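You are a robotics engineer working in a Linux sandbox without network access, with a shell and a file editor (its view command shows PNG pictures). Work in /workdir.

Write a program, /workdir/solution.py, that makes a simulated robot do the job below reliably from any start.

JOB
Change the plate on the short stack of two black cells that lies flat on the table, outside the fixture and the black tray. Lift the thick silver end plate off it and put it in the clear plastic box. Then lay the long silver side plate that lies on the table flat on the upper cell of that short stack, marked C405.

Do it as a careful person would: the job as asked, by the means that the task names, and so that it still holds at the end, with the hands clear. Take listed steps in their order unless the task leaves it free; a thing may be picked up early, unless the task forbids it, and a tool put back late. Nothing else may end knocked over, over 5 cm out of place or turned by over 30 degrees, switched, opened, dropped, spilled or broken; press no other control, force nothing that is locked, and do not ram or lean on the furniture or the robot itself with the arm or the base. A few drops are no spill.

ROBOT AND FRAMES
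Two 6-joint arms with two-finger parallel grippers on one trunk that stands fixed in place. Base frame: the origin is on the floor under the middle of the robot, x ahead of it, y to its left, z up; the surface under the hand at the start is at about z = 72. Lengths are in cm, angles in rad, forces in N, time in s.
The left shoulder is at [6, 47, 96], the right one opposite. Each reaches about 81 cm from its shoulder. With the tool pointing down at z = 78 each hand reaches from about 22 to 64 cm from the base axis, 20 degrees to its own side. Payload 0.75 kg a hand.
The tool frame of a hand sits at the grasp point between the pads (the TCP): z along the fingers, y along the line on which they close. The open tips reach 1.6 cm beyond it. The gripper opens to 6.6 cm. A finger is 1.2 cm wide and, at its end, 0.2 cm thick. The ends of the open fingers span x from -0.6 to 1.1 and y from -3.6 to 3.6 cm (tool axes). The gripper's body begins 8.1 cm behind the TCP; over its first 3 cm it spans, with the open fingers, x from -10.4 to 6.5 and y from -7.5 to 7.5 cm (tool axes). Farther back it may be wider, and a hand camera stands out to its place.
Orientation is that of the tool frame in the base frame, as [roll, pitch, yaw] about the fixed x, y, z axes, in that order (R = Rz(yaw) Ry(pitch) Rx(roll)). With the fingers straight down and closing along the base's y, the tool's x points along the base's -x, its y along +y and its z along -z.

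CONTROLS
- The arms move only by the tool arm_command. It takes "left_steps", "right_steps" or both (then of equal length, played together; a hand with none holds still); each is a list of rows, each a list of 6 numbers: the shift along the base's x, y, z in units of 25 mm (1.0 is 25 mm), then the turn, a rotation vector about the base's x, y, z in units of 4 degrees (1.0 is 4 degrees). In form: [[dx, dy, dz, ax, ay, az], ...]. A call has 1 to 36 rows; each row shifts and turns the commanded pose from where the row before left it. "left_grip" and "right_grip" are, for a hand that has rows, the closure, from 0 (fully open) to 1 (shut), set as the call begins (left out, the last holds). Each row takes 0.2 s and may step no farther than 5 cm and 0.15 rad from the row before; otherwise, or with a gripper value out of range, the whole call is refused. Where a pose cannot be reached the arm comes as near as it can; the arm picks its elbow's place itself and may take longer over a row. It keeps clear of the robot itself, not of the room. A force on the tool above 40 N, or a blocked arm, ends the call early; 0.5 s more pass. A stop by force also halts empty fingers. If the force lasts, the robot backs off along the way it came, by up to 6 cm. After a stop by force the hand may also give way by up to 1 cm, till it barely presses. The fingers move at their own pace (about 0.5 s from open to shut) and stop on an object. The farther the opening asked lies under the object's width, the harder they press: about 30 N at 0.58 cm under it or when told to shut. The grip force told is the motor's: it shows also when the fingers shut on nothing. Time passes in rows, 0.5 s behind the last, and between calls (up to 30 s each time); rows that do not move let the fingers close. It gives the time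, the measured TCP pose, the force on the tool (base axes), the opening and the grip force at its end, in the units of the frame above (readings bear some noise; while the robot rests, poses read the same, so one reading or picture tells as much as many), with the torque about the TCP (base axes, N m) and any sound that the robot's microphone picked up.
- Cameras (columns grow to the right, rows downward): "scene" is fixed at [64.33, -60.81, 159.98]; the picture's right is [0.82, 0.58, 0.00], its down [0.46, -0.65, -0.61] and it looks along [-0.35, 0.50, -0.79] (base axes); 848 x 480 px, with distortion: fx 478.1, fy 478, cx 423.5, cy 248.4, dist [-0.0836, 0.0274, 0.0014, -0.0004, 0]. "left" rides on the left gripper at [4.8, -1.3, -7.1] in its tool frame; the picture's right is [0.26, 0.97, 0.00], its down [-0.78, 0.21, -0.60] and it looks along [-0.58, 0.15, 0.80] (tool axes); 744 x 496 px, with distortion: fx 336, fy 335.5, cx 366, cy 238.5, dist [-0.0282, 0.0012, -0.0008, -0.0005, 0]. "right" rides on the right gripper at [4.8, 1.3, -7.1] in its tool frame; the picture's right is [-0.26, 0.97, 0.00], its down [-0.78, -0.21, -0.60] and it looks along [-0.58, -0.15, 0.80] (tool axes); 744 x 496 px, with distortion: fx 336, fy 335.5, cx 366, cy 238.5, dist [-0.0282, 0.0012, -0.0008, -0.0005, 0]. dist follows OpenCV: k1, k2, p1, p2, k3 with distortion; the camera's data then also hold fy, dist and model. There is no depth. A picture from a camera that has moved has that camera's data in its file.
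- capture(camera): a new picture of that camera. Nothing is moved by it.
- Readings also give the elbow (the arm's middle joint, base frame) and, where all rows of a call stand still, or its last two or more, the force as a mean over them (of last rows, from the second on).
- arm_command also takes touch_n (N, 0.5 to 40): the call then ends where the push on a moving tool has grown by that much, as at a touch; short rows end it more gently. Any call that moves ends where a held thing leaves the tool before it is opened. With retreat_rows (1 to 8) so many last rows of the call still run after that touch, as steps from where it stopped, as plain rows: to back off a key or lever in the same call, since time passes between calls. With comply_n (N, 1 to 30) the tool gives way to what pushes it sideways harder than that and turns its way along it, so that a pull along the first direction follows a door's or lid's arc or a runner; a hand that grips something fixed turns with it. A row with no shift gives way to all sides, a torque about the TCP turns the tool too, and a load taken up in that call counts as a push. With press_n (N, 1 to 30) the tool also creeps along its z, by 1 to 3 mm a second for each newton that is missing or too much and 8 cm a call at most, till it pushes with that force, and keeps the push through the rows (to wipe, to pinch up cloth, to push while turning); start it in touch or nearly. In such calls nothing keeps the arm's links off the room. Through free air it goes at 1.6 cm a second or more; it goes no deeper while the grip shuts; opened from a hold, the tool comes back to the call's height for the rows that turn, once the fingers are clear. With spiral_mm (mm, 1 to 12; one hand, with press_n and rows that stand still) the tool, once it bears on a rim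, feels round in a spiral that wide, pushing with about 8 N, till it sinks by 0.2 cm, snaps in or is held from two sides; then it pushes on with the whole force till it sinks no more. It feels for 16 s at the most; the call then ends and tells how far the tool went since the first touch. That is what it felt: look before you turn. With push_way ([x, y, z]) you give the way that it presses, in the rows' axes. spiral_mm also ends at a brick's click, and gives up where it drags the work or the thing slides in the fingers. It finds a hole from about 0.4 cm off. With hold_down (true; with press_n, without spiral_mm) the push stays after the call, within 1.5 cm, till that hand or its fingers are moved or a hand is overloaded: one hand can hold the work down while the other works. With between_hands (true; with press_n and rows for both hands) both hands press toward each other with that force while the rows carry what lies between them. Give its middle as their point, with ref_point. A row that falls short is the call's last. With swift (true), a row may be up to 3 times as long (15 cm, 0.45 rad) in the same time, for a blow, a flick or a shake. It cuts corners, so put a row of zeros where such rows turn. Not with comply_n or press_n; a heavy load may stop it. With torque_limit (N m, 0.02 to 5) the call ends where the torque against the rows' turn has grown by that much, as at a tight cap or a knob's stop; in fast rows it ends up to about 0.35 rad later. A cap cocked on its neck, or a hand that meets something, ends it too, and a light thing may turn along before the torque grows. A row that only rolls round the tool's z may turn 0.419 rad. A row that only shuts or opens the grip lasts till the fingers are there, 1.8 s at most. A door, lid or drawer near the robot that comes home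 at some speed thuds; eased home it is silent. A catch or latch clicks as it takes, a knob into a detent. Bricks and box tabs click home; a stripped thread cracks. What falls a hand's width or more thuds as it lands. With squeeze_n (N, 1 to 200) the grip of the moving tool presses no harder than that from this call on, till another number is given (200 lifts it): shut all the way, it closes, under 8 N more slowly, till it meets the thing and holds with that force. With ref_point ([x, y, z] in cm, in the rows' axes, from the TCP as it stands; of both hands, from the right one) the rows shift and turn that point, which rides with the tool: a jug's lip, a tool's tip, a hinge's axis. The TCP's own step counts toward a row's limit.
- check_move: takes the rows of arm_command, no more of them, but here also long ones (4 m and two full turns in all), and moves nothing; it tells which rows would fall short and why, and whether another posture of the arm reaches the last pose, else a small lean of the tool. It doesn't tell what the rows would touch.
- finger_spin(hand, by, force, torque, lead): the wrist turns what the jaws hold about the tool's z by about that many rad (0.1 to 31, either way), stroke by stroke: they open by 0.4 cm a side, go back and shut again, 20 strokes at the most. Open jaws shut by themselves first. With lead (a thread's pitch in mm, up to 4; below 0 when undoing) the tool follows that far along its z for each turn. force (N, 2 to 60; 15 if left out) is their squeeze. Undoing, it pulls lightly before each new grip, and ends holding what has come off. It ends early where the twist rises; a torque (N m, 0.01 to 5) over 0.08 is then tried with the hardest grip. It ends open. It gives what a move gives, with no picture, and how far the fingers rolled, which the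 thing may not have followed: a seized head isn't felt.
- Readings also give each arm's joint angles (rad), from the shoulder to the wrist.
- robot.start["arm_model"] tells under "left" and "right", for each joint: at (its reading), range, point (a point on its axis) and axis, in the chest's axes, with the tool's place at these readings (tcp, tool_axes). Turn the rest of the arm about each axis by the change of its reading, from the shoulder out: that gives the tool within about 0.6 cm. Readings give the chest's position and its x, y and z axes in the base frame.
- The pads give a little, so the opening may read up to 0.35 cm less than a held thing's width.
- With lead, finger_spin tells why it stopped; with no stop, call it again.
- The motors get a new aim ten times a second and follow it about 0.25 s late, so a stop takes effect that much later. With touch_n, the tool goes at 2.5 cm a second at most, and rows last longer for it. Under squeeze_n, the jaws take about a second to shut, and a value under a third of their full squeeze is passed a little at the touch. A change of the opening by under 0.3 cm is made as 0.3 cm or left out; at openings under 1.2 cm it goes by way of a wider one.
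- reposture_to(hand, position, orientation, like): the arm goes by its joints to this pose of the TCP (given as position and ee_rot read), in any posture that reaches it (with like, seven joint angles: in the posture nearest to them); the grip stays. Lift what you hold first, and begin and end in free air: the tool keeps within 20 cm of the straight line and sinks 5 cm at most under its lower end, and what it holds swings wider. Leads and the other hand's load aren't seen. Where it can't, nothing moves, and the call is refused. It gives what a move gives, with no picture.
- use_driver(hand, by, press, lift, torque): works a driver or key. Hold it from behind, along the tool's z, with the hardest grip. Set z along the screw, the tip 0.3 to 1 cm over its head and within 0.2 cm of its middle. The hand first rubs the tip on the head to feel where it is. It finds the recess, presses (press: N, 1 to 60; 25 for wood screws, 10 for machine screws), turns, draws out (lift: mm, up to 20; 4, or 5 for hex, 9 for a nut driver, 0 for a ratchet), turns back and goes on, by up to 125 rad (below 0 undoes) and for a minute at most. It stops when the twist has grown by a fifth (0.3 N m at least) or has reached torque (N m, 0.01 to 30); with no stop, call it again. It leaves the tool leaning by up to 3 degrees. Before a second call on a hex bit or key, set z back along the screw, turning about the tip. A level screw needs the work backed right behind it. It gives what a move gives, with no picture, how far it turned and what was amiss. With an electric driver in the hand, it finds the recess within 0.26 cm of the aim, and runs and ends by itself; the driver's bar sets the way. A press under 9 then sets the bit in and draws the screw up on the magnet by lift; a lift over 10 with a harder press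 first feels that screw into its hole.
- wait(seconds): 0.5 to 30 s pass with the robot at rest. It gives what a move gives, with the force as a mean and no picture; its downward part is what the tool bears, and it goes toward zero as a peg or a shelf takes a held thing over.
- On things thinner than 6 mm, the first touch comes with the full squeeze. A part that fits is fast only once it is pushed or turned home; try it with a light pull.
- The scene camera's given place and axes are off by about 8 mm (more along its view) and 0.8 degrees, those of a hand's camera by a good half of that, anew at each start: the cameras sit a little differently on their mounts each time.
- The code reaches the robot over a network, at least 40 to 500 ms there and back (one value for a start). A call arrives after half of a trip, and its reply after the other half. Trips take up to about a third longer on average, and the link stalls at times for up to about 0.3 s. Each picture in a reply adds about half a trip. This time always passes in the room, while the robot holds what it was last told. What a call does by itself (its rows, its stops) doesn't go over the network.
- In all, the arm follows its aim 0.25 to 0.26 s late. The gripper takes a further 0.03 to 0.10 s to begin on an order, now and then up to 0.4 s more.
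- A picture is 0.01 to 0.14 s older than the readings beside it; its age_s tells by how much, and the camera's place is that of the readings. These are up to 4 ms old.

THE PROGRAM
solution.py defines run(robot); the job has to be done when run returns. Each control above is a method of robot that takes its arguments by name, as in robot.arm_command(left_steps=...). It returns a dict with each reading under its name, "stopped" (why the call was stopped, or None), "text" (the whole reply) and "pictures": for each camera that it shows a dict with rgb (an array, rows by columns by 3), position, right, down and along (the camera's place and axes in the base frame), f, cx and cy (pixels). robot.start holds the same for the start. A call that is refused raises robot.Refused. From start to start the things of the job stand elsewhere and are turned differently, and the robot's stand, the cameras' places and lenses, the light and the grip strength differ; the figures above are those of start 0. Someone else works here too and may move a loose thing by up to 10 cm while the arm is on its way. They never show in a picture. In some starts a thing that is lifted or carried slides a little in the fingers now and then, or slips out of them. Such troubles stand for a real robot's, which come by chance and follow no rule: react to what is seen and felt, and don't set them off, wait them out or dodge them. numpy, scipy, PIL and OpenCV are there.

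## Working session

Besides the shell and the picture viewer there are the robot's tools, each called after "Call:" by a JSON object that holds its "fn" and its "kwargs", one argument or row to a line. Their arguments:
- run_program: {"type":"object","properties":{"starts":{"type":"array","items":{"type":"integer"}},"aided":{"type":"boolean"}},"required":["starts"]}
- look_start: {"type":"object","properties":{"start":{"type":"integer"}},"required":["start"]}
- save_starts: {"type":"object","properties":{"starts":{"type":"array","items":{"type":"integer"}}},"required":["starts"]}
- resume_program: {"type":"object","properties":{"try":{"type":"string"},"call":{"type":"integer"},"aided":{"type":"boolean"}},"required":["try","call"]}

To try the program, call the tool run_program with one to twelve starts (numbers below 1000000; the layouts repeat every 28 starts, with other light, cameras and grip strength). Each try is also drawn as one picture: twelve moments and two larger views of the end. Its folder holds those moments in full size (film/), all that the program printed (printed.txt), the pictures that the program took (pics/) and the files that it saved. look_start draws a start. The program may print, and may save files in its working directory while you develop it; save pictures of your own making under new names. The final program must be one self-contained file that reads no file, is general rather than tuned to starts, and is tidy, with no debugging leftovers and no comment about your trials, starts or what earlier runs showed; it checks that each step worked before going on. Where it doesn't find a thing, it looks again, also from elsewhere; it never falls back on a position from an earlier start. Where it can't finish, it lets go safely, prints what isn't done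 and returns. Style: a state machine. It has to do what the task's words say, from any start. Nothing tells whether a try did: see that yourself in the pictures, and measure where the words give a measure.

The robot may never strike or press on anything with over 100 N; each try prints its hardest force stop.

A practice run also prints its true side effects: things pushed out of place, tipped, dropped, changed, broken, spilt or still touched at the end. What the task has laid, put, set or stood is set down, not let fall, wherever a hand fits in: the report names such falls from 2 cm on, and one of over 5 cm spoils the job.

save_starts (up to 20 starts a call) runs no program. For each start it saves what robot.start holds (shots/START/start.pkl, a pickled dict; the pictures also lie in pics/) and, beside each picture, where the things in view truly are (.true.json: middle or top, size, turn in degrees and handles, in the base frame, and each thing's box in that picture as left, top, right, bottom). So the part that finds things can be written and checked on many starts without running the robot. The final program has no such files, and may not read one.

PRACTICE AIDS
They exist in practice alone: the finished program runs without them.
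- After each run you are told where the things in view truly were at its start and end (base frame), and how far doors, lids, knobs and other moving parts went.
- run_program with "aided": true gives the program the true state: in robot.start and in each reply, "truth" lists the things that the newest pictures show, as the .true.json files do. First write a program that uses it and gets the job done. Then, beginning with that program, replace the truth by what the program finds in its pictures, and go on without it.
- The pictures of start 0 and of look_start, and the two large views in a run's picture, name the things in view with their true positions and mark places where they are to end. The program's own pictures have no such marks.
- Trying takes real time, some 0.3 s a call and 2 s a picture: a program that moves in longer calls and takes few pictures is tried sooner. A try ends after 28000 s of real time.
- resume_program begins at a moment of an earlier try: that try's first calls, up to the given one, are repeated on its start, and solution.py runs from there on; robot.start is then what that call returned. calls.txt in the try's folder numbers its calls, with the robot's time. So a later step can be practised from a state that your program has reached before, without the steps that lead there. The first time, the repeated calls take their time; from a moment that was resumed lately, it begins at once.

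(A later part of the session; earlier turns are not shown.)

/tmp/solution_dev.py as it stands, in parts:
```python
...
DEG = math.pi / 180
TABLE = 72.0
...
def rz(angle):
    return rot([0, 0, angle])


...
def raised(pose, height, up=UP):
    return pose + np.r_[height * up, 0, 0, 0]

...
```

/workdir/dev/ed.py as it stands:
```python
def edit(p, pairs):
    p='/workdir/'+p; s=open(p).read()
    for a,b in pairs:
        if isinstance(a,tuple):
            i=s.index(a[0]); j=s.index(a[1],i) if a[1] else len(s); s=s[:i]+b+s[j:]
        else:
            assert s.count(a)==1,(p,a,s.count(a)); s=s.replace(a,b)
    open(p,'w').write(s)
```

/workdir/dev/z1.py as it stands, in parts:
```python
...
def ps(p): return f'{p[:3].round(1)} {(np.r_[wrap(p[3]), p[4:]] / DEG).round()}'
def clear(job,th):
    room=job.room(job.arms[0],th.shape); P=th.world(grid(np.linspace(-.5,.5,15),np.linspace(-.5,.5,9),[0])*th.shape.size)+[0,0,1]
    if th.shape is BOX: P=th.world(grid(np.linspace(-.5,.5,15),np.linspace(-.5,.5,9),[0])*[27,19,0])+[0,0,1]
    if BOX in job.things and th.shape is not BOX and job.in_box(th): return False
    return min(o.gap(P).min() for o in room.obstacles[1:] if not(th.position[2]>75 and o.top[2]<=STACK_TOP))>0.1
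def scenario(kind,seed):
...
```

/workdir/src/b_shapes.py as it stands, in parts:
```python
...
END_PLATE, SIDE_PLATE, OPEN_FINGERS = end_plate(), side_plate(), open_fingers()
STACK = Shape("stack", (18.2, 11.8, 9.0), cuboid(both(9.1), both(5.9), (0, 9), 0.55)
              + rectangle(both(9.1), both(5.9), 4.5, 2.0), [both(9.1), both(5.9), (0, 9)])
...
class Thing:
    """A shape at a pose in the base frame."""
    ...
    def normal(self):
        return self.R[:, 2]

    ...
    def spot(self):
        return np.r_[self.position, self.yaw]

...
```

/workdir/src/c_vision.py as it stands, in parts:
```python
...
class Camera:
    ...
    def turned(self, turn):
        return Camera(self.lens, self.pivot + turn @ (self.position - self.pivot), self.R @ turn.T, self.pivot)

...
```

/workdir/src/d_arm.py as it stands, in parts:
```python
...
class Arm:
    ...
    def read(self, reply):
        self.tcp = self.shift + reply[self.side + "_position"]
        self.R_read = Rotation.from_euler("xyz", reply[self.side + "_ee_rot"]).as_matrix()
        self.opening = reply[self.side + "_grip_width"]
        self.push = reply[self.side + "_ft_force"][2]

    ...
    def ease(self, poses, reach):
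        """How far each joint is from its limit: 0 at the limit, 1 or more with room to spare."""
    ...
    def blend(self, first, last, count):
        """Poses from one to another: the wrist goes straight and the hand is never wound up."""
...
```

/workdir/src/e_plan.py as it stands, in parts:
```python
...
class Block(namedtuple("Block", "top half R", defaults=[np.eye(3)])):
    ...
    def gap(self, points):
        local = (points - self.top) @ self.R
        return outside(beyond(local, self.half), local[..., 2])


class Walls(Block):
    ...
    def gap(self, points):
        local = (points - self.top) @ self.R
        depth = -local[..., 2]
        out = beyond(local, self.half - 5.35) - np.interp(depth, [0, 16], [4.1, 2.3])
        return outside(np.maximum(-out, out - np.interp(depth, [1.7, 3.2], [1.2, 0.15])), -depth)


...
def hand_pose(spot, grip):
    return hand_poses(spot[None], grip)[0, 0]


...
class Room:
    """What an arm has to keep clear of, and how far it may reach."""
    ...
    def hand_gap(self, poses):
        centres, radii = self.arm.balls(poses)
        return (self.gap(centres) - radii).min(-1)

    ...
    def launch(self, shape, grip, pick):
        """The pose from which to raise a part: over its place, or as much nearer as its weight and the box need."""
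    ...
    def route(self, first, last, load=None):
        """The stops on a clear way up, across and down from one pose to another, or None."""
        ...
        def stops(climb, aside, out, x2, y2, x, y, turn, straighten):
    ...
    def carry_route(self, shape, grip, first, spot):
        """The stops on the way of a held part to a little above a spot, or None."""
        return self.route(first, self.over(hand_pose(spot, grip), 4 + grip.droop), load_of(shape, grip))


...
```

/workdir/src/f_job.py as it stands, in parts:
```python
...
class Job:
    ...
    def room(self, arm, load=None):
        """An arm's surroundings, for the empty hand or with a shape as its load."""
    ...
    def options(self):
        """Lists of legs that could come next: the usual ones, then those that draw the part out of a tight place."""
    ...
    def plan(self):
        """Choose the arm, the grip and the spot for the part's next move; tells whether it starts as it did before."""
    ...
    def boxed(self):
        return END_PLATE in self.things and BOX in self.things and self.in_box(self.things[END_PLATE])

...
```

```bash
cd /workdir; python3 - <<'EOF'
exec(open('/workdir/dev/ed.py').read())
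edit('dev/z1.py',[("    room=job.room(job.arms[0],th.shape); P=","    keep=job.things.pop(th.shape); room=job.room(job.arms[0]); job.things[th.shape]=keep; P=")])
EOF
export OMP_NUM_THREADS=1 OPENBLAS_NUM_THREADS=1; (timeout 560 python3 dev/z1.py 0 84 box efall > /tmp/z1a.txt 2>&1 & timeout 560 python3 dev/z1.py 0 112 sfall > /tmp/z1b.txt 2>&1; wait); cat /tmp/z1a.txt /tmp/z1b.txt
```

```text
box 17 stack [53. -3.] [ 43.5 -36.2  72. ] 3  rd rd rd rd rd LONG 10s
box 51 stack [53. -8.] [ 38.8 -38.8  72. ] 174  rd rd rd rd rd LONG 9s
box 66 stack [53. -3.] [ 39.4 -34.9  72. ] -1  rd rc NOWAYOUT 2s
box 81 stack [58.  2.] [ 45.7 -17.2  72. ] -7  ld lc lc lc lc LONG 18s
box {' rc': 11, ' ld rc': 17, ' rd rc': 36, ' ld lc rc': 11, ' rd rd rc': 1, ' rd rd rd rd rd LONG': 2, ' ld ld lc rc': 1, ' rd rc rc': 2, ' rd rc NOWAYOUT': 1, ' ld rc rc': 1, ' ld lc lc lc lc LONG': 1}
efall {' rc': 69, ' rd rd ld rc': 1, ' rd rc': 2, ' lc rc': 10, ' rd ld rc': 1, ' ld rc': 1}
sfall {' lc': 76, ' lc lc': 4, ' rc': 12, ' lc rc': 20}
```

```bash
cd /workdir; cat > /tmp/a.py <<'EOF'
exec(open('/workdir/dev/z1.py').read().split("if __name__=='__main__':\n  for kind")[0])
for seed in (17,51,66,81):
    job,th=scenario('box',seed); print(seed,th.position.round(1),round(th.yaw/DEG),'stack',job.things[STACK].position.round(1),[ (a.shoulder.round(1),(Rotation.from_matrix(a.twist).as_rotvec()/DEG).round()) for a in job.arms][1])
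    for k in range(3):
        job.leg=None; O=sorted(next(job.options()),key=lambda l:l.cost); job.plan(); l=job.leg; arm=l.arm
        print('   ',arm.side,'%.1f'%l.cost,l.carried,ps(l.pick),ps(hand_pose(l.spot,l.grip)),'rank',[i for i,o in enumerate(O) if o.cost==l.cost][:1],'carried',sum(o.carried for o in O),'gap',job.room(arm,END_PLATE).hand_gap(hand_pose(l.spot,l.grip)[None]))
        c=[o for o in O if o.carried and o.spot[2]<75]
        if c and (c[0].cost<l.cost or seed==66 and k==1):
            o=c[0]; room=job.room(o.arm,END_PLATE); LOGS=[]; old=Room.way_cost
            def wc(self,stops,load): r=old(self,stops,load); LOGS.append((r,stops,load)); return r
            la=room.launch(END_PLATE,o.grip,o.pick); Room.way_cost=wc
            if seed==66: room=job.room(arm); room.route(raised(hand_pose(l.spot,l.grip),4),np.r_[13,24*arm.outward,TABLE+32,-75*DEG*arm.outward,0,0])
            else: room.carry_route(END_PLATE,o.grip,la,o.spot)
            Room.way_cost=old; r,stops,load=min(LOGS,key=lambda x:x[0][0]); print('      best carried %.1f'%o.cost,o.arm.side,r)
            if not r[1] and k<2:
              for a,b in zip(stops,stops[1:]):
                P=o.arm.blend(a,b,7); print('        ',ps(a),'>',ps(b),room.hand_gap(P).round(1),room.gap(P[:,None,:3]+turned(load,P[:,3:4])).min(-1).round(1) if load is not None else '',o.arm.ease(P,room.reach).min(-1).round(1),o.arm.ease(P,room.reach).argmin(-1))
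        job.things[END_PLATE]=Thing(END_PLATE,l.spot[:3],rz(l.spot[3]))
        if job.boxed(): break
EOF
python3 /tmp/a.py | cut -c1-260
```

```text
17 [ 43.5 -36.2  72. ] 3 stack [53. -3. 72.] (array([  6.8, -46.9,  96.6]), array([-1.,  3.,  0.]))
    right 3.0 False [49.2 -8.  81.5] [90. 15.  0.] [45.9 -6.8 81.5] [70. 15.  0.] rank [0] carried 9 gap [3.2]
    right 2.3 False [45.9 -6.8 81.5] [70. 15.  0.] [45.9 -6.8 81.5] [70. 15.  0.] rank [2] carried 15 gap [3.2]
      best carried 1.3 right (np.float64(23.18117821609782), np.False_)
         [50.  -5.6 83. ] [60. 30.  0.] > [ 49.  -10.5  95. ] [60. 30.  0.] [ 4.5  6.5  8.5  9.2 10.1 11.3 12.7] [1.5 3.5 5.5 4.6 4.4 5.2 6.7] [1.3 1.4 1.6 1.6 1.6 1.6 1.6] [3 3 0 0 0 0 0]
         [ 49.  -10.5  95. ] [60. 30.  0.] > [ 40.  -32.2  95. ] [ 3. 30.  0.] [12.7 11.6 10.   9.3  9.6  9.3  9.9] [6.7 6.3 6.3 6.3 6.3 6.3 6.3] [1.6 2.  1.7 1.5 1.5 1.7 1.9] [0 3 3 3 3 3 3]
         [ 40.  -32.2  95. ] [ 3. 30.  0.] > [ 44.  -36.2  76.9] [ 3. 30.  0.] [9.9 7.5 5.5 4.6 3.3 2.6 3. ] [6.3 3.4 1.9 2.4 2.8 3.2 3.6] [ 1.9  1.4  0.9  0.4  0.  -0.2 -0.1] [3 3 3 3 3 3 3]
    right 2.3 False [45.9 -6.8 81.5] [70. 15.  0.] [45.9 -6.8 81.5] [70. 15.  0.] rank [2] carried 15 gap [3.2]
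      best carried 1.3 right (np.float64(23.18117821609782), np.False_)
51 [ 38.8 -38.8  72. ] 174 stack [53. -8. 72.] (array([  4.2, -45.2,  96.1]), array([ 1.,  5., -1.]))
    right 3.6 False [ 49.2 -13.1  81.5] [90. 10.  0.] [ 46.8 -11.9  81.5] [70. 10.  0.] rank [0] carried 12 gap [3.2]
    right 3.0 False [ 46.8 -11.9  81.5] [70. 10.  0.] [ 46.8 -11.9  81.5] [70. 10.  0.] rank [3] carried 18 gap [3.2]
      best carried 2.0 right (np.float64(30.948301458357363), np.False_)
         [ 51.  -10.7  83. ] [50. 25.  0.] > [ 47.7 -12.9  95. ] [50. 25.  0.] [ 4.6  6.6  8.6 10.2 11.3 12.7 14.1] [1.5 3.5 5.5 4.9 5.  5.9 7.2] [1.5 1.5 1.6 1.6 1.7 1.7 1.6] [0 0 0 0 0 0 0]
         [ 47.7 -12.9  95. ] [50. 25.  0.] > [ 37.1 -36.9  95. ] [-6. 25.  0.] [14.1 12.3 10.2  9.4  9.5  9.6 11. ] [7.2 6.3 6.3 6.3 6.3 6.3 7. ] [1.6 2.3 2.1 2.  1.9 2.  2.2] [0 0 3 3 3 3 3]
         [ 37.1 -36.9  95. ] [-6. 25.  0.] > [ 39.1 -38.9  76.9] [-6. 25.  0.] [11.   8.7  6.9  5.8  4.2  3.1  3. ] [7.  4.7 3.7 3.7 3.7 3.6 3.6] [ 2.2  1.6  1.1  0.5  0.1 -0.3 -0.3] [3 3 3 3 3 3 3]
    right 3.0 False [ 46.8 -11.9  81.5] [70. 10.  0.] [ 46.8 -11.9  81.5] [70. 10.  0.] rank [3] carried 18 gap [3.2]
      best carried 2.0 right (np.float64(30.948301458357363), np.False_)
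66 [ 39.4 -34.9  72. ] -1 stack [53. -3. 72.] (array([  7.2, -47.9,  96.5]), array([ 1.,  1., -1.]))
    right 2.9 False [ 52.2 -11.3  81.5] [ 0. 20.  0.] [ 47.6 -11.9  81.5] [-20.  20.   0.] rank [0] carried 6 gap [3.18]
    right 1.0 True [53.  -4.5 81.5] [70. 30. -0.] [ 39.9 -34.9  72.9] [-1. 30.  0.] rank [0] carried 15 gap [2.41]
      best carried 1.0 right (np.float64(2.8117063091891272), np.True_)
81 [ 45.7 -17.2  72. ] -7 stack [58.  2. 72.] (array([  6.4, -49.2,  96.2]), array([2., 1., 5.]))
    left 8.1 False [54.2  6.7 81.5] [-85.  30.   0.] [50.6  3.7 81.5] [-40.  30.   0.] rank [0] carried 0 gap [3.04]
    left 4.0 True [58.3  4.6 81.5] [-40.  35.   0.] [34.6  4.2 72.5] [15. 35.  0.] rank [0] carried 9 gap [2.56]
    left 3.7 True [33.9  4.  72.5] [-165.   15.    0.] [34.1  4.  72.5] [15. 15.  0.] rank [17] carried 63 gap [2.22]
      best carried 0.2 right (np.float64(37.56417228646431), np.False_)
```

```bash
cd /workdir; sed -i 's/for seed in (17,51,66,81)/for seed in (81,)/; s/if not r\[1\] and k<2/if not r[1]/' /tmp/a.py; python3 /tmp/a.py | cut -c1-260 | tail -5; cat > /tmp/b.py <<'EOF'
exec(open('/workdir/dev/z1.py').read().split("if __name__=='__main__':\n  for kind")[0])
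job,th=scenario('box',66)
for k in range(2):
    job.leg=None; job.plan(); l=job.leg; arm=l.arm; job.things[END_PLATE]=Thing(END_PLATE,l.spot[:3],rz(l.spot[3]))
room=job.room(arm); rest=np.r_[13,24*arm.outward,TABLE+32,-75*DEG*arm.outward,0,0]; np.random.seed(0)
for i in range(30):
    p=raised(hand_pose(l.spot,l.grip),4)+np.r_[np.random.normal(size=3)*.4,np.random.normal(size=3)*1.5*DEG]
    LOGS=[]; old=Room.way_cost
    def wc(self,stops,load): r=old(self,stops,load); LOGS.append((r,stops,load)); return r
    Room.way_cost=wc; ok=room.route(p,rest); Room.way_cost=old
    if not ok:
        r,stops,load=min(LOGS,key=lambda x:x[0][0]); print(i,r)
        for a,b in zip(stops,stops[1:]):
            P=arm.blend(a,b,9); print('   ',ps(a),'>',ps(b),room.hand_gap(P).round(1),arm.ease(P,room.reach).min(-1).round(1),arm.ease(P,room.reach).argmin(-1))
        break
EOF
python3 /tmp/b.py
```

```text
    left 3.7 True [33.9  4.  72.5] [-165.   15.    0.] [34.1  4.  72.5] [15. 15.  0.] rank [17] carried 63 gap [2.22]
      best carried 0.2 right (np.float64(37.56417228646431), np.False_)
         [31.3  3.2 74. ] [35. 25.  0.] > [31.3  3.1 91.9] [35. 25.  0.] [1.6 0.3 0.2 1.9 1.9 1.9 1.9] [1.2 1.2 1.2 1.1 2.2 1.7 3.4] [1.2 1.3 1.2 1.2 1.1 1.  0.8] [0 0 0 0 0 0 0]
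         [31.3  3.1 91.9] [35. 25.  0.] > [ 44.1 -17.2  91.9] [-7. 25.  0.] [1.9 5.6 6.5 6.3 6.6 7.8 9.5] [3.4 3.2 3.2 3.2 3.2 3.3 4.9] [0.8 1.1 1.4 1.6 1.8 1.9 2.1] [0 0 0 0 0 0 0]
         [ 44.1 -17.2  91.9] [-7. 25.  0.] > [ 46.1 -17.2  76.9] [-7. 25.  0.] [9.5 7.9 6.7 5.5 3.9 3.3 3. ] [4.9 4.1 4.2 4.2 4.1 3.8 3.6] [2.1 2.2 2.3 2.3 2.2 2.  1.8] [0 0 0 0 3 3 3]
```

```bash
cd /workdir; ls; ls src dev; wc -l src/*; cat build.sh
```

```text
build.sh
crop.py
dev
mont.py
pics
runs
shots
solution.py
src
src_v1
src_v2
src_v3
src_v4
src_v5
src_v6
start0
tab.py
tmp_a.png
view
dev:
a1.py
a2.py
an1.py
c1.py
diag.py
ed.py
ex1.py
ex2.py
ex3.py
ex4.py
ex5.py
ex6.py
exp1.py
fg1.py
fg2.py
fr.py
fr2.py
fr3.py
h1.py
h2.py
hx.py
j1.py
j2.py
kin.py
l1.py
lay.py
ld.py
ld2.py
lib.py
mkexp.py
p1.py
plates.pkl
rp.py
s1.py
s2.py
s3.py
s4.py
sl.py
sl2.py
st.py
t1.py
t2.py
t3.py
t4.py
t5.py
tools.py
v1.py
vis.py
z1.py

src:
a_head.py
b_shapes.py
c_vision.py
d_arm.py
e_plan.py
f_job.py
   73 src/a_head.py
  130 src/b_shapes.py
  268 src/c_vision.py
  219 src/d_arm.py
  281 src/e_plan.py
  512 src/f_job.py
 1483 total
#!/bin/sh
cd /workdir
if [ "$1" = final ]; then cat src/*.py > solution.py; else cat src/*.py dev/diag.py > solution.py; fi
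python3 -c "import solution" && wc -l solution.py
```

```bash
cd /workdir; cat src/a_head.py src/e_plan.py
```

```text
"""Change the plate on the short stack of cells.

The end plate is pinched by a rib and set down in the clear box; the side plate is then pinched by a
flange and laid on the upper cell. Parts are found by fitting their edges to the pictures, and each
move is planned against what was seen. Lengths are in cm, angles in rad, all in the base frame.

A hand's pose is [x, y, z, heading, lean, roll]: the place of the fingertips, the way they point seen
from above, how far they lean that way from straight down, and their sideways tilt.
"""
import contextlib
import copy
import functools
import itertools
import math
from collections import Counter, namedtuple

import cv2
import numpy as np
from scipy.spatial.transform import Rotation

DEG = math.pi / 180
TABLE = 72.0
UP = np.array([0, 0, 1.0])


class Setback(Exception):
    """A step didn't work; the job goes on from a fresh look."""


class NoWay(Setback):
    """No clear way was found for a hand; it hasn't moved."""


# ---------------------------------------------------------------- geometry

def rot(vector):
    return cv2.Rodrigues(np.array(vector, float))[0]


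def rz(angle):
    return rot([0, 0, angle])


def wrap(angle, period=2 * math.pi):
    return (angle + period / 2) % period - period / 2


def unit(angle):
    """Level unit vectors at these angles from the base's x."""
    return np.stack([np.cos(angle), np.sin(angle), np.zeros_like(angle)], -1)


def turned(points, angle):
    """Points turned about the vertical."""
    x, y, z, c, s = np.broadcast_arrays(points[..., 0], points[..., 1], points[..., 2], np.cos(angle), np.sin(angle))
    return np.stack([c * x - s * y, s * x + c * y, z], -1)


def dot(a, b):
    return np.einsum("...i,...i", a, b)


def length(vectors):
    return np.sqrt(dot(vectors, vectors))


def grid(*axes):
    return np.array(list(itertools.product(*axes)), float)


def raised(pose, height, up=UP):
    return pose + np.r_[height * up, 0, 0, 0]

# ---------------------------------------------------------------- planning

def outside(a, b):
    """The signed distance from a corner region, given the distances beyond its two sides."""
    return np.sqrt(np.maximum(a, 0) ** 2 + np.maximum(b, 0) ** 2) + np.minimum(np.maximum(a, b), 0)


def beyond(points, half):
    """How far points lie outside a rectangle round the origin, seen from above."""
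    return outside(abs(points[..., 0]) - half[0], abs(points[..., 1]) - half[1])


class Block(namedtuple("Block", "top half R", defaults=[np.eye(3)])):
    """A solid that reaches down from its top, of which the middle and the half size are given."""

    def gap(self, points):
        local = (points - self.top) @ self.R
        return outside(beyond(local, self.half), local[..., 2])


class Walls(Block):
    """The sloping walls and the rim of the box."""

    def gap(self, points):
        local = (points - self.top) @ self.R
        depth = -local[..., 2]
        out = beyond(local, self.half - 5.35) - np.interp(depth, [0, 16], [4.1, 2.3])
        return outside(np.maximum(-out, out - np.interp(depth, [1.7, 3.2], [1.2, 0.15])), -depth)


def obstacle_of(thing):
    return (Walls if thing.shape is BOX else Block)(thing.world(thing.shape.size * UP), thing.shape.size / 2, thing.R)


TABLE_TOP = Block((0, 0, TABLE), (200, 200))
PLATFORM = Block((0, 0, 83.5), (19, 62))
TRUNK = Block((-3, 0, 200), (5, 5))

Grip = namedtuple("Grip", "x y z heading lean width cost droop")  # the fingertips' place is in the part's frame


def rib_grips(pinches, leans):
    """The end plate's grips at pinches (x, y, direction, width) beside the middle of a pocket, from either way."""
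    grips = []
    for (x, y, direction, width), half, lean in itertools.product(pinches, (0, math.pi), leans):
        ahead = 0.75 * math.tan((lean + 18) * DEG) - 0.35  # centres the leaning fingers in the pocket
        tips = [x, y, 0.5] + ahead * unit(direction + half)
        grips.append(Grip(*tips, direction + half, lean * DEG, width, (lean / 45) ** 4, 0))
    return Grip(*np.array(grips).T)


def flange_grips(shorts):
    """The side plate's grips: either flange, at these distances short of its middle."""
    grips = [Grip(way * (0.4 - short), y, 0.15, (1 - way) * math.pi / 2, lean * DEG, 0.16,
                  (lean / 60) ** 4 + min((short / 3) ** 2, 2), 0.5 + short / 2)
             for y, way, lean, short in grid(both(5.3), (1, -1), (0, 15, 25, 35, 40, 45), shorts)]
    return Grip(*np.array(grips).T)


MIDDLE_RIB = [(0, 0, 0, 0.6)]
OUTER_RIBS = ([(x, y, 0, 0.6) for x, y in grid((-5.15, 0, 5.15), both(5.57))]
              + [(x, y, math.pi / 2, 1.55) for x, y in grid(both(8.3), both(2.8))])

# carry: grips that balance the part; draw: grips that reach farther but can only shift it where it lies;
# slews: turns of the part that the closing fingers take up; reach and lift: the wrist's limits for holding
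# and for raising this load; slack: how far the soft joints give before the part leaves its support
Handling = namedtuple("Handling", "carry draw slews reach lift slack")
HANDLING = {
    END_PLATE: Handling(carry=rib_grips(MIDDLE_RIB, range(5, 40, 5)),
                        draw=rib_grips(MIDDLE_RIB + OUTER_RIBS, range(10, 45, 5)),
                        slews=np.arange(-10, 11, 5) * DEG, reach=54.5, lift=51.0, slack=5.0),
    SIDE_PLATE: Handling(carry=flange_grips((0, 2, 3, 4)), draw=flange_grips(range(-12, 13, 3)),
                         slews=np.zeros(1), reach=56.5, lift=56.5, slack=3.5),
}


def slides(spot, radius, step=1):
    """Spots (x, y, z, yaw, cost) to which a part at a spot could be shifted without lifting it."""
    steps = np.arange(-radius // step + 1, radius // step + 1) * step
    x, y, turn = grid(steps, steps, 10 * steps[abs(steps) <= 5]).T
    cost = (x * x + y * y) / 30 + (turn / 60) ** 2
    return (np.r_[spot, 0] + np.c_[x, y, 0 * x, turn * DEG, cost + 0.4 * (cost > 0)])[np.hypot(x, y) < radius]


def downhill(part):
    """Spots on the table to which a leaning part could be drawn off its support."""
    far, veer, turn = grid(range(2, 19), np.arange(-75, 76, 15) * DEG, (-0.3, 0, 0.3)).T
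    places = part.position + far[:, None] * unit(math.atan2(part.normal[1], part.normal[0]) + veer)
    return np.c_[places[:, :2], TABLE + 0 * far, part.yaw + turn, far / 8 + veer ** 2 + 3 * turn ** 2]


def hand_poses(spots, grip):
    """The hand's poses for a part at spots (x, y, z, yaw), one row a spot and one column a grip."""
    yaw = spots[:, 3:4]
    tips = spots[:, None, :3] + turned(np.stack(np.atleast_1d(grip.x, grip.y, grip.z), -1), yaw)
    return np.concatenate([tips, np.stack(np.broadcast_arrays(yaw + grip.heading, grip.lean, 0.0), -1)], -1)


def hand_pose(spot, grip):
    return hand_poses(spot[None], grip)[0, 0]


def held_spot(pose, grip):
    """The spot of a part that is held by a hand at this pose."""
    yaw = pose[3] - grip.heading
    return np.r_[pose[:3] - turned(np.array(grip[:3]), yaw), yaw]


def lifted(pose, grip):
    """The pose at which a held part has just left its support."""
    return raised(pose, 1.5 + grip.droop)


def outline(shape):
    """Points round the underside of a part."""
    steps = np.linspace(-0.5, 0.5, 9)
    return np.r_[grid(steps, (-0.5, 0.5), [0]), grid((-0.5, 0.5), steps[2:-2:2], [0])] * shape.size


def load_of(shape, grip):
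    """The outline of a held part, from the fingertips, with x along the hand's heading."""
    return turned(outline(shape) - [grip.x, grip.y, grip.z + grip.droop], -grip.heading)


def penalty(margins):
    """Zero where all margins are 1 or more, growing toward 0, and endless below it."""
    return np.where(margins.min(-1) < 0, np.inf, (np.clip(1 - margins, 0, 1) ** 2).sum(-1))


def costlier(spots, costs):
    """Spots with costs added to their own, less those that become endless."""
    return np.c_[spots[:, :4], spots[:, 4] + costs][np.isfinite(costs)]


class Room:
    """What an arm has to keep clear of, and how far it may reach."""

    def __init__(self, arm, obstacles, reach):
        self.arm, self.obstacles, self.reach = arm, obstacles, reach

    def gap(self, points):
        return np.min([obstacle.gap(points) for obstacle in self.obstacles], 0)

    def hand_gap(self, poses):
        centres, radii = self.arm.balls(poses)
        return (self.gap(centres) - radii).min(-1)

    def pose_cost(self, poses, reach):
        ease = self.arm.ease(poses, reach)
        cost = 2 * penalty(ease) + 10 * np.maximum(1 - ease[..., 0], 0) ** 4
        able = np.isfinite(cost)
        if able.any():
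            cost[able] += 4 * penalty((self.hand_gap(poses[able])[:, None] - 0.9) / 1.6)
        return cost

    def fitting(self, shape, spots):
        """Those spots (x, y, z, yaw, cost) that a part fits, with a cost for little room added."""
        edge = spots[:, None, :3] + turned(outline(shape), spots[:, 3:4])
        column = np.concatenate([edge + [0, 0, height] for height in (1, 6, 15)], 1)
        beside = [np.where(block.top[2] > spots[:, 2:3] + 0.5, block.gap(column), 9) for block in self.obstacles]
        return costlier(spots, 3 * penalty((np.min(beside, (0, 2))[:, None] - 0.8) / 2.2))

    def sliding(self, part, spots):
        """Those spots to which a part can be slid in a straight line, with a cost for brushing past things added."""
        way = part.spot + np.linspace(0, 1, 9)[:, None] * (spots[:, None, :4] - part.spot)
        edge = way[..., None, :3] + turned(outline(part.shape), way[..., 3:])
        gaps = np.array([beyond((edge - block.top) @ block.R, block.half).min(-1)
                         for block in self.obstacles if block.top[2] > part.position[2] + 0.5])
        return costlier(spots, penalty((gaps - np.minimum(gaps[..., :1] - 0.3, 0.8)).min(0) / 1.5) / 3)

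    def resting(self, shape, spots):
        """Those spots at which a part can be left, with a cost for poor support added."""
        overhang = self.gap(spots[:, None, :3] + 3 * unit(np.arange(8) * math.pi / 4) - [0, 0, 2]).max(1) + 0.5
        return self.fitting(shape, costlier(spots, np.where(overhang < 1.4, 2 * np.maximum(overhang, 0) ** 2, np.inf)))

    def place_costs(self, spots, grips):
        """The cost of holding a part at spots, one row a spot and one column a grip."""
        return self.pose_cost(hand_poses(spots, grips), self.reach) + spots[:, 4:]

    def launch(self, shape, grip, pick):
        """The pose from which to raise a part: over its place, or as much nearer as its weight and the box need."""
        spots = slides(held_spot(pick, grip), 11)
        spots = costlier(spots, self.pose_cost(hand_poses(spots, grip)[:, 0], HANDLING[shape].lift))
        spots = self.fitting(shape, spots[np.argsort(spots[:, 4])[:1500]])
        for pose in hand_poses(spots[np.argsort(spots[:, 4])[:15]], grip)[:, 0]:
            if self.way_cost([lifted(pick, grip), lifted(pose, grip)], load_of(shape, grip))[1]:
                return lifted(pose, grip)
        return lifted(pick, grip)

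    def way_cost(self, stops, load):
        """The cost of going through these poses, and whether it is safe; a load is best carried low."""
        poses = np.concatenate([self.arm.blend(a, b, 3 + int(length((b - a)[:3]) / 2 + 10 * abs(wrap(b[3] - a[3]))))
                                for a, b in zip(stops, stops[1:])])
        steps = np.r_[0, length(np.diff(poses * [1, 1, 1, 8, 8, 8], axis=0))]
        ease, gaps = self.arm.ease(poses, self.reach), self.hand_gap(poses)
        if load is not None:
            gaps = np.minimum(gaps, self.gap(poses[:, None, :3] + turned(load, poses[:, 3:4])).min(-1))
        away = length(poses[:, None, :3] - poses[[0, -1], :3])
        spare = min((gaps - np.minimum(1.5, (gaps[[0, -1]] - 0.5 + 0.05 * away).min(-1))).min(),
                    3 * (ease - np.minimum(0, ease[0] - 0.1)).min())
        crowding = np.maximum(1 - gaps / 4.5, 0) ** 2 + 0.3 * (np.maximum(1 - ease / 0.7, 0) ** 2).sum(1)
        height = 0 if load is None else np.maximum(poses[:, 2] - poses[[0, -1], 2].max(), 0)
        return steps @ (0.03 + 0.006 * height + crowding) + (spare < 0) * (3 - 20 * spare), spare >= 0

    def route(self, first, last, load=None):
        """The stops on a clear way up, across and down from one pose to another, or None."""
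        arm = self.arm
        start, end = arm.posture(first), arm.posture(last)
        easy = self.reach - 2

        def stops(climb, aside, out, x2, y2, x, y, turn, straighten):
            height = max(first[2], last[2]) + climb
            x1, y1, _ = turned(np.array([out, aside, 0]), start.bearing)
            up, over = (arm.within_reach(np.r_[pose[:2] + shift, max(height, pose[2]), pose[3:]], max(reach, easy))
                        for pose, shift, reach in ((first, [x1, y1], start.reach), (last, [x2, y2], end.reach)))
            middle = arm.blend(up, over, 3)[1]
            bend = np.array([x, y, 0, turn, -straighten * middle[4], 0])
            way = [first, up] + [arm.within_reach(middle + bend, easy)] * bool(bend.any()) + [over]
            return [a for a, b in zip(way, way[1:] + [last]) if abs(a - b).max() > 0.01] + [last]

        @functools.cache
        def rating(choice):
            cost, safe = self.way_cost(stops(*choice), load)
            return cost + 0.15 * max(-choice[0], 0), safe  # cutting the corner is for when the arm can't rise so far

        if abs(first - last).max() <= 0.01:
            return [last]
        choices = [(0, 2, 4, 6, 9, 12, 15, 18, -4, -8, -12), (0, -9, -6, -3, 3, 6, 9)] + [(0, -4, -2, 2, 4)] * 3
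        choices += [(0, -7, 7), (0, -7, 7), (0, -0.7, 0.7), (0, 1) if load is None else (0,)]
        best = (0,) * len(choices)
        for i, values in list(enumerate(choices)) * 3:
            for trial in [best[:i] + (value,) + best[i + 1:] for value in values]:
                if rating(trial)[0] < rating(best)[0] - 0.02:
                    best = trial
        return stops(*best)[1:] if rating(best)[1] else None

    def over(self, pose, height, up=UP):
        """A pose above another, drawn in if it would overstretch the arm."""
        return self.arm.within_reach(raised(pose, height, up), max(self.reach - 0.2, self.arm.posture(pose).reach))

    def carry_route(self, shape, grip, first, spot):
        """The stops on the way of a held part to a little above a spot, or None."""
        return self.route(first, self.over(hand_pose(spot, grip), 4 + grip.droop), load_of(shape, grip))


Leg = namedtuple("Leg", "arm grip pick spot cost carried")


def same_start(leg, other):
    """Whether two legs begin with the same hand in about the same pose."""
    return bool(other and leg.arm is other.arm and length((leg.pick - other.pick) * [1, 1, 0, 0, 9, 0]) < 2
                and abs(wrap(leg.pick[3] - other.pick[3])) < 12 * DEG)


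def onward(rooms, shape, stages, goals):
    """Those stages from which a part can be taken on to a goal, with the cost of that added."""
    grips, stages, costs = HANDLING[shape].carry, rooms[0].resting(shape, stages), np.inf
    for room in rooms:
        finish = room.place_costs(goals, grips).min(0, initial=np.inf) + grips.cost
        costs = np.minimum(costs, (room.pose_cost(hand_poses(stages, grips), FREE_REACH - 0.5) + finish).min(1))
    return costlier(stages, costs)


def legs(rooms, part, spots, carried):
    """Ways to take hold of a part and to carry it, or else to draw it, to one of the spots."""
    handling, found = HANDLING[part.shape], []
    grips = handling.carry if carried else handling.draw
    local = hand_poses(np.zeros((1, 4)), grips) + handling.slews[:, None, None] * np.eye(6)[3]
    picks = pose_of(part.world(local[..., :3]), part.R @ orientation(local))
    tips = [picks[..., :3] + side * (grips.width[:, None] / 2 + 1.7) * orientation(picks)[..., 1] for side in (1, -1)]
    for room in rooms:
        costs = room.pose_cost(picks, FREE_REACH) + (handling.slews[:, None] / (12 * DEG)) ** 2 + grips.cost
        costs += 6 * np.clip(-room.gap(np.array(tips)), 0, 1).sum(0)
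        able = np.flatnonzero(np.isfinite(costs.min(0)))
        totals = costs.min(0)[able] + room.place_costs(spots, Grip(*np.array(grips)[:, able]))
        for g, total in zip(able, totals.T):
            grip, pick = Grip(*np.array(grips)[:, g]), picks[costs[:, g].argmin(), g]
            found += [Leg(room.arm, grip, pick, spots[s], total[s], carried)
                      for s in np.argsort(total)[:3] if np.isfinite(total[s])]
    return found
```

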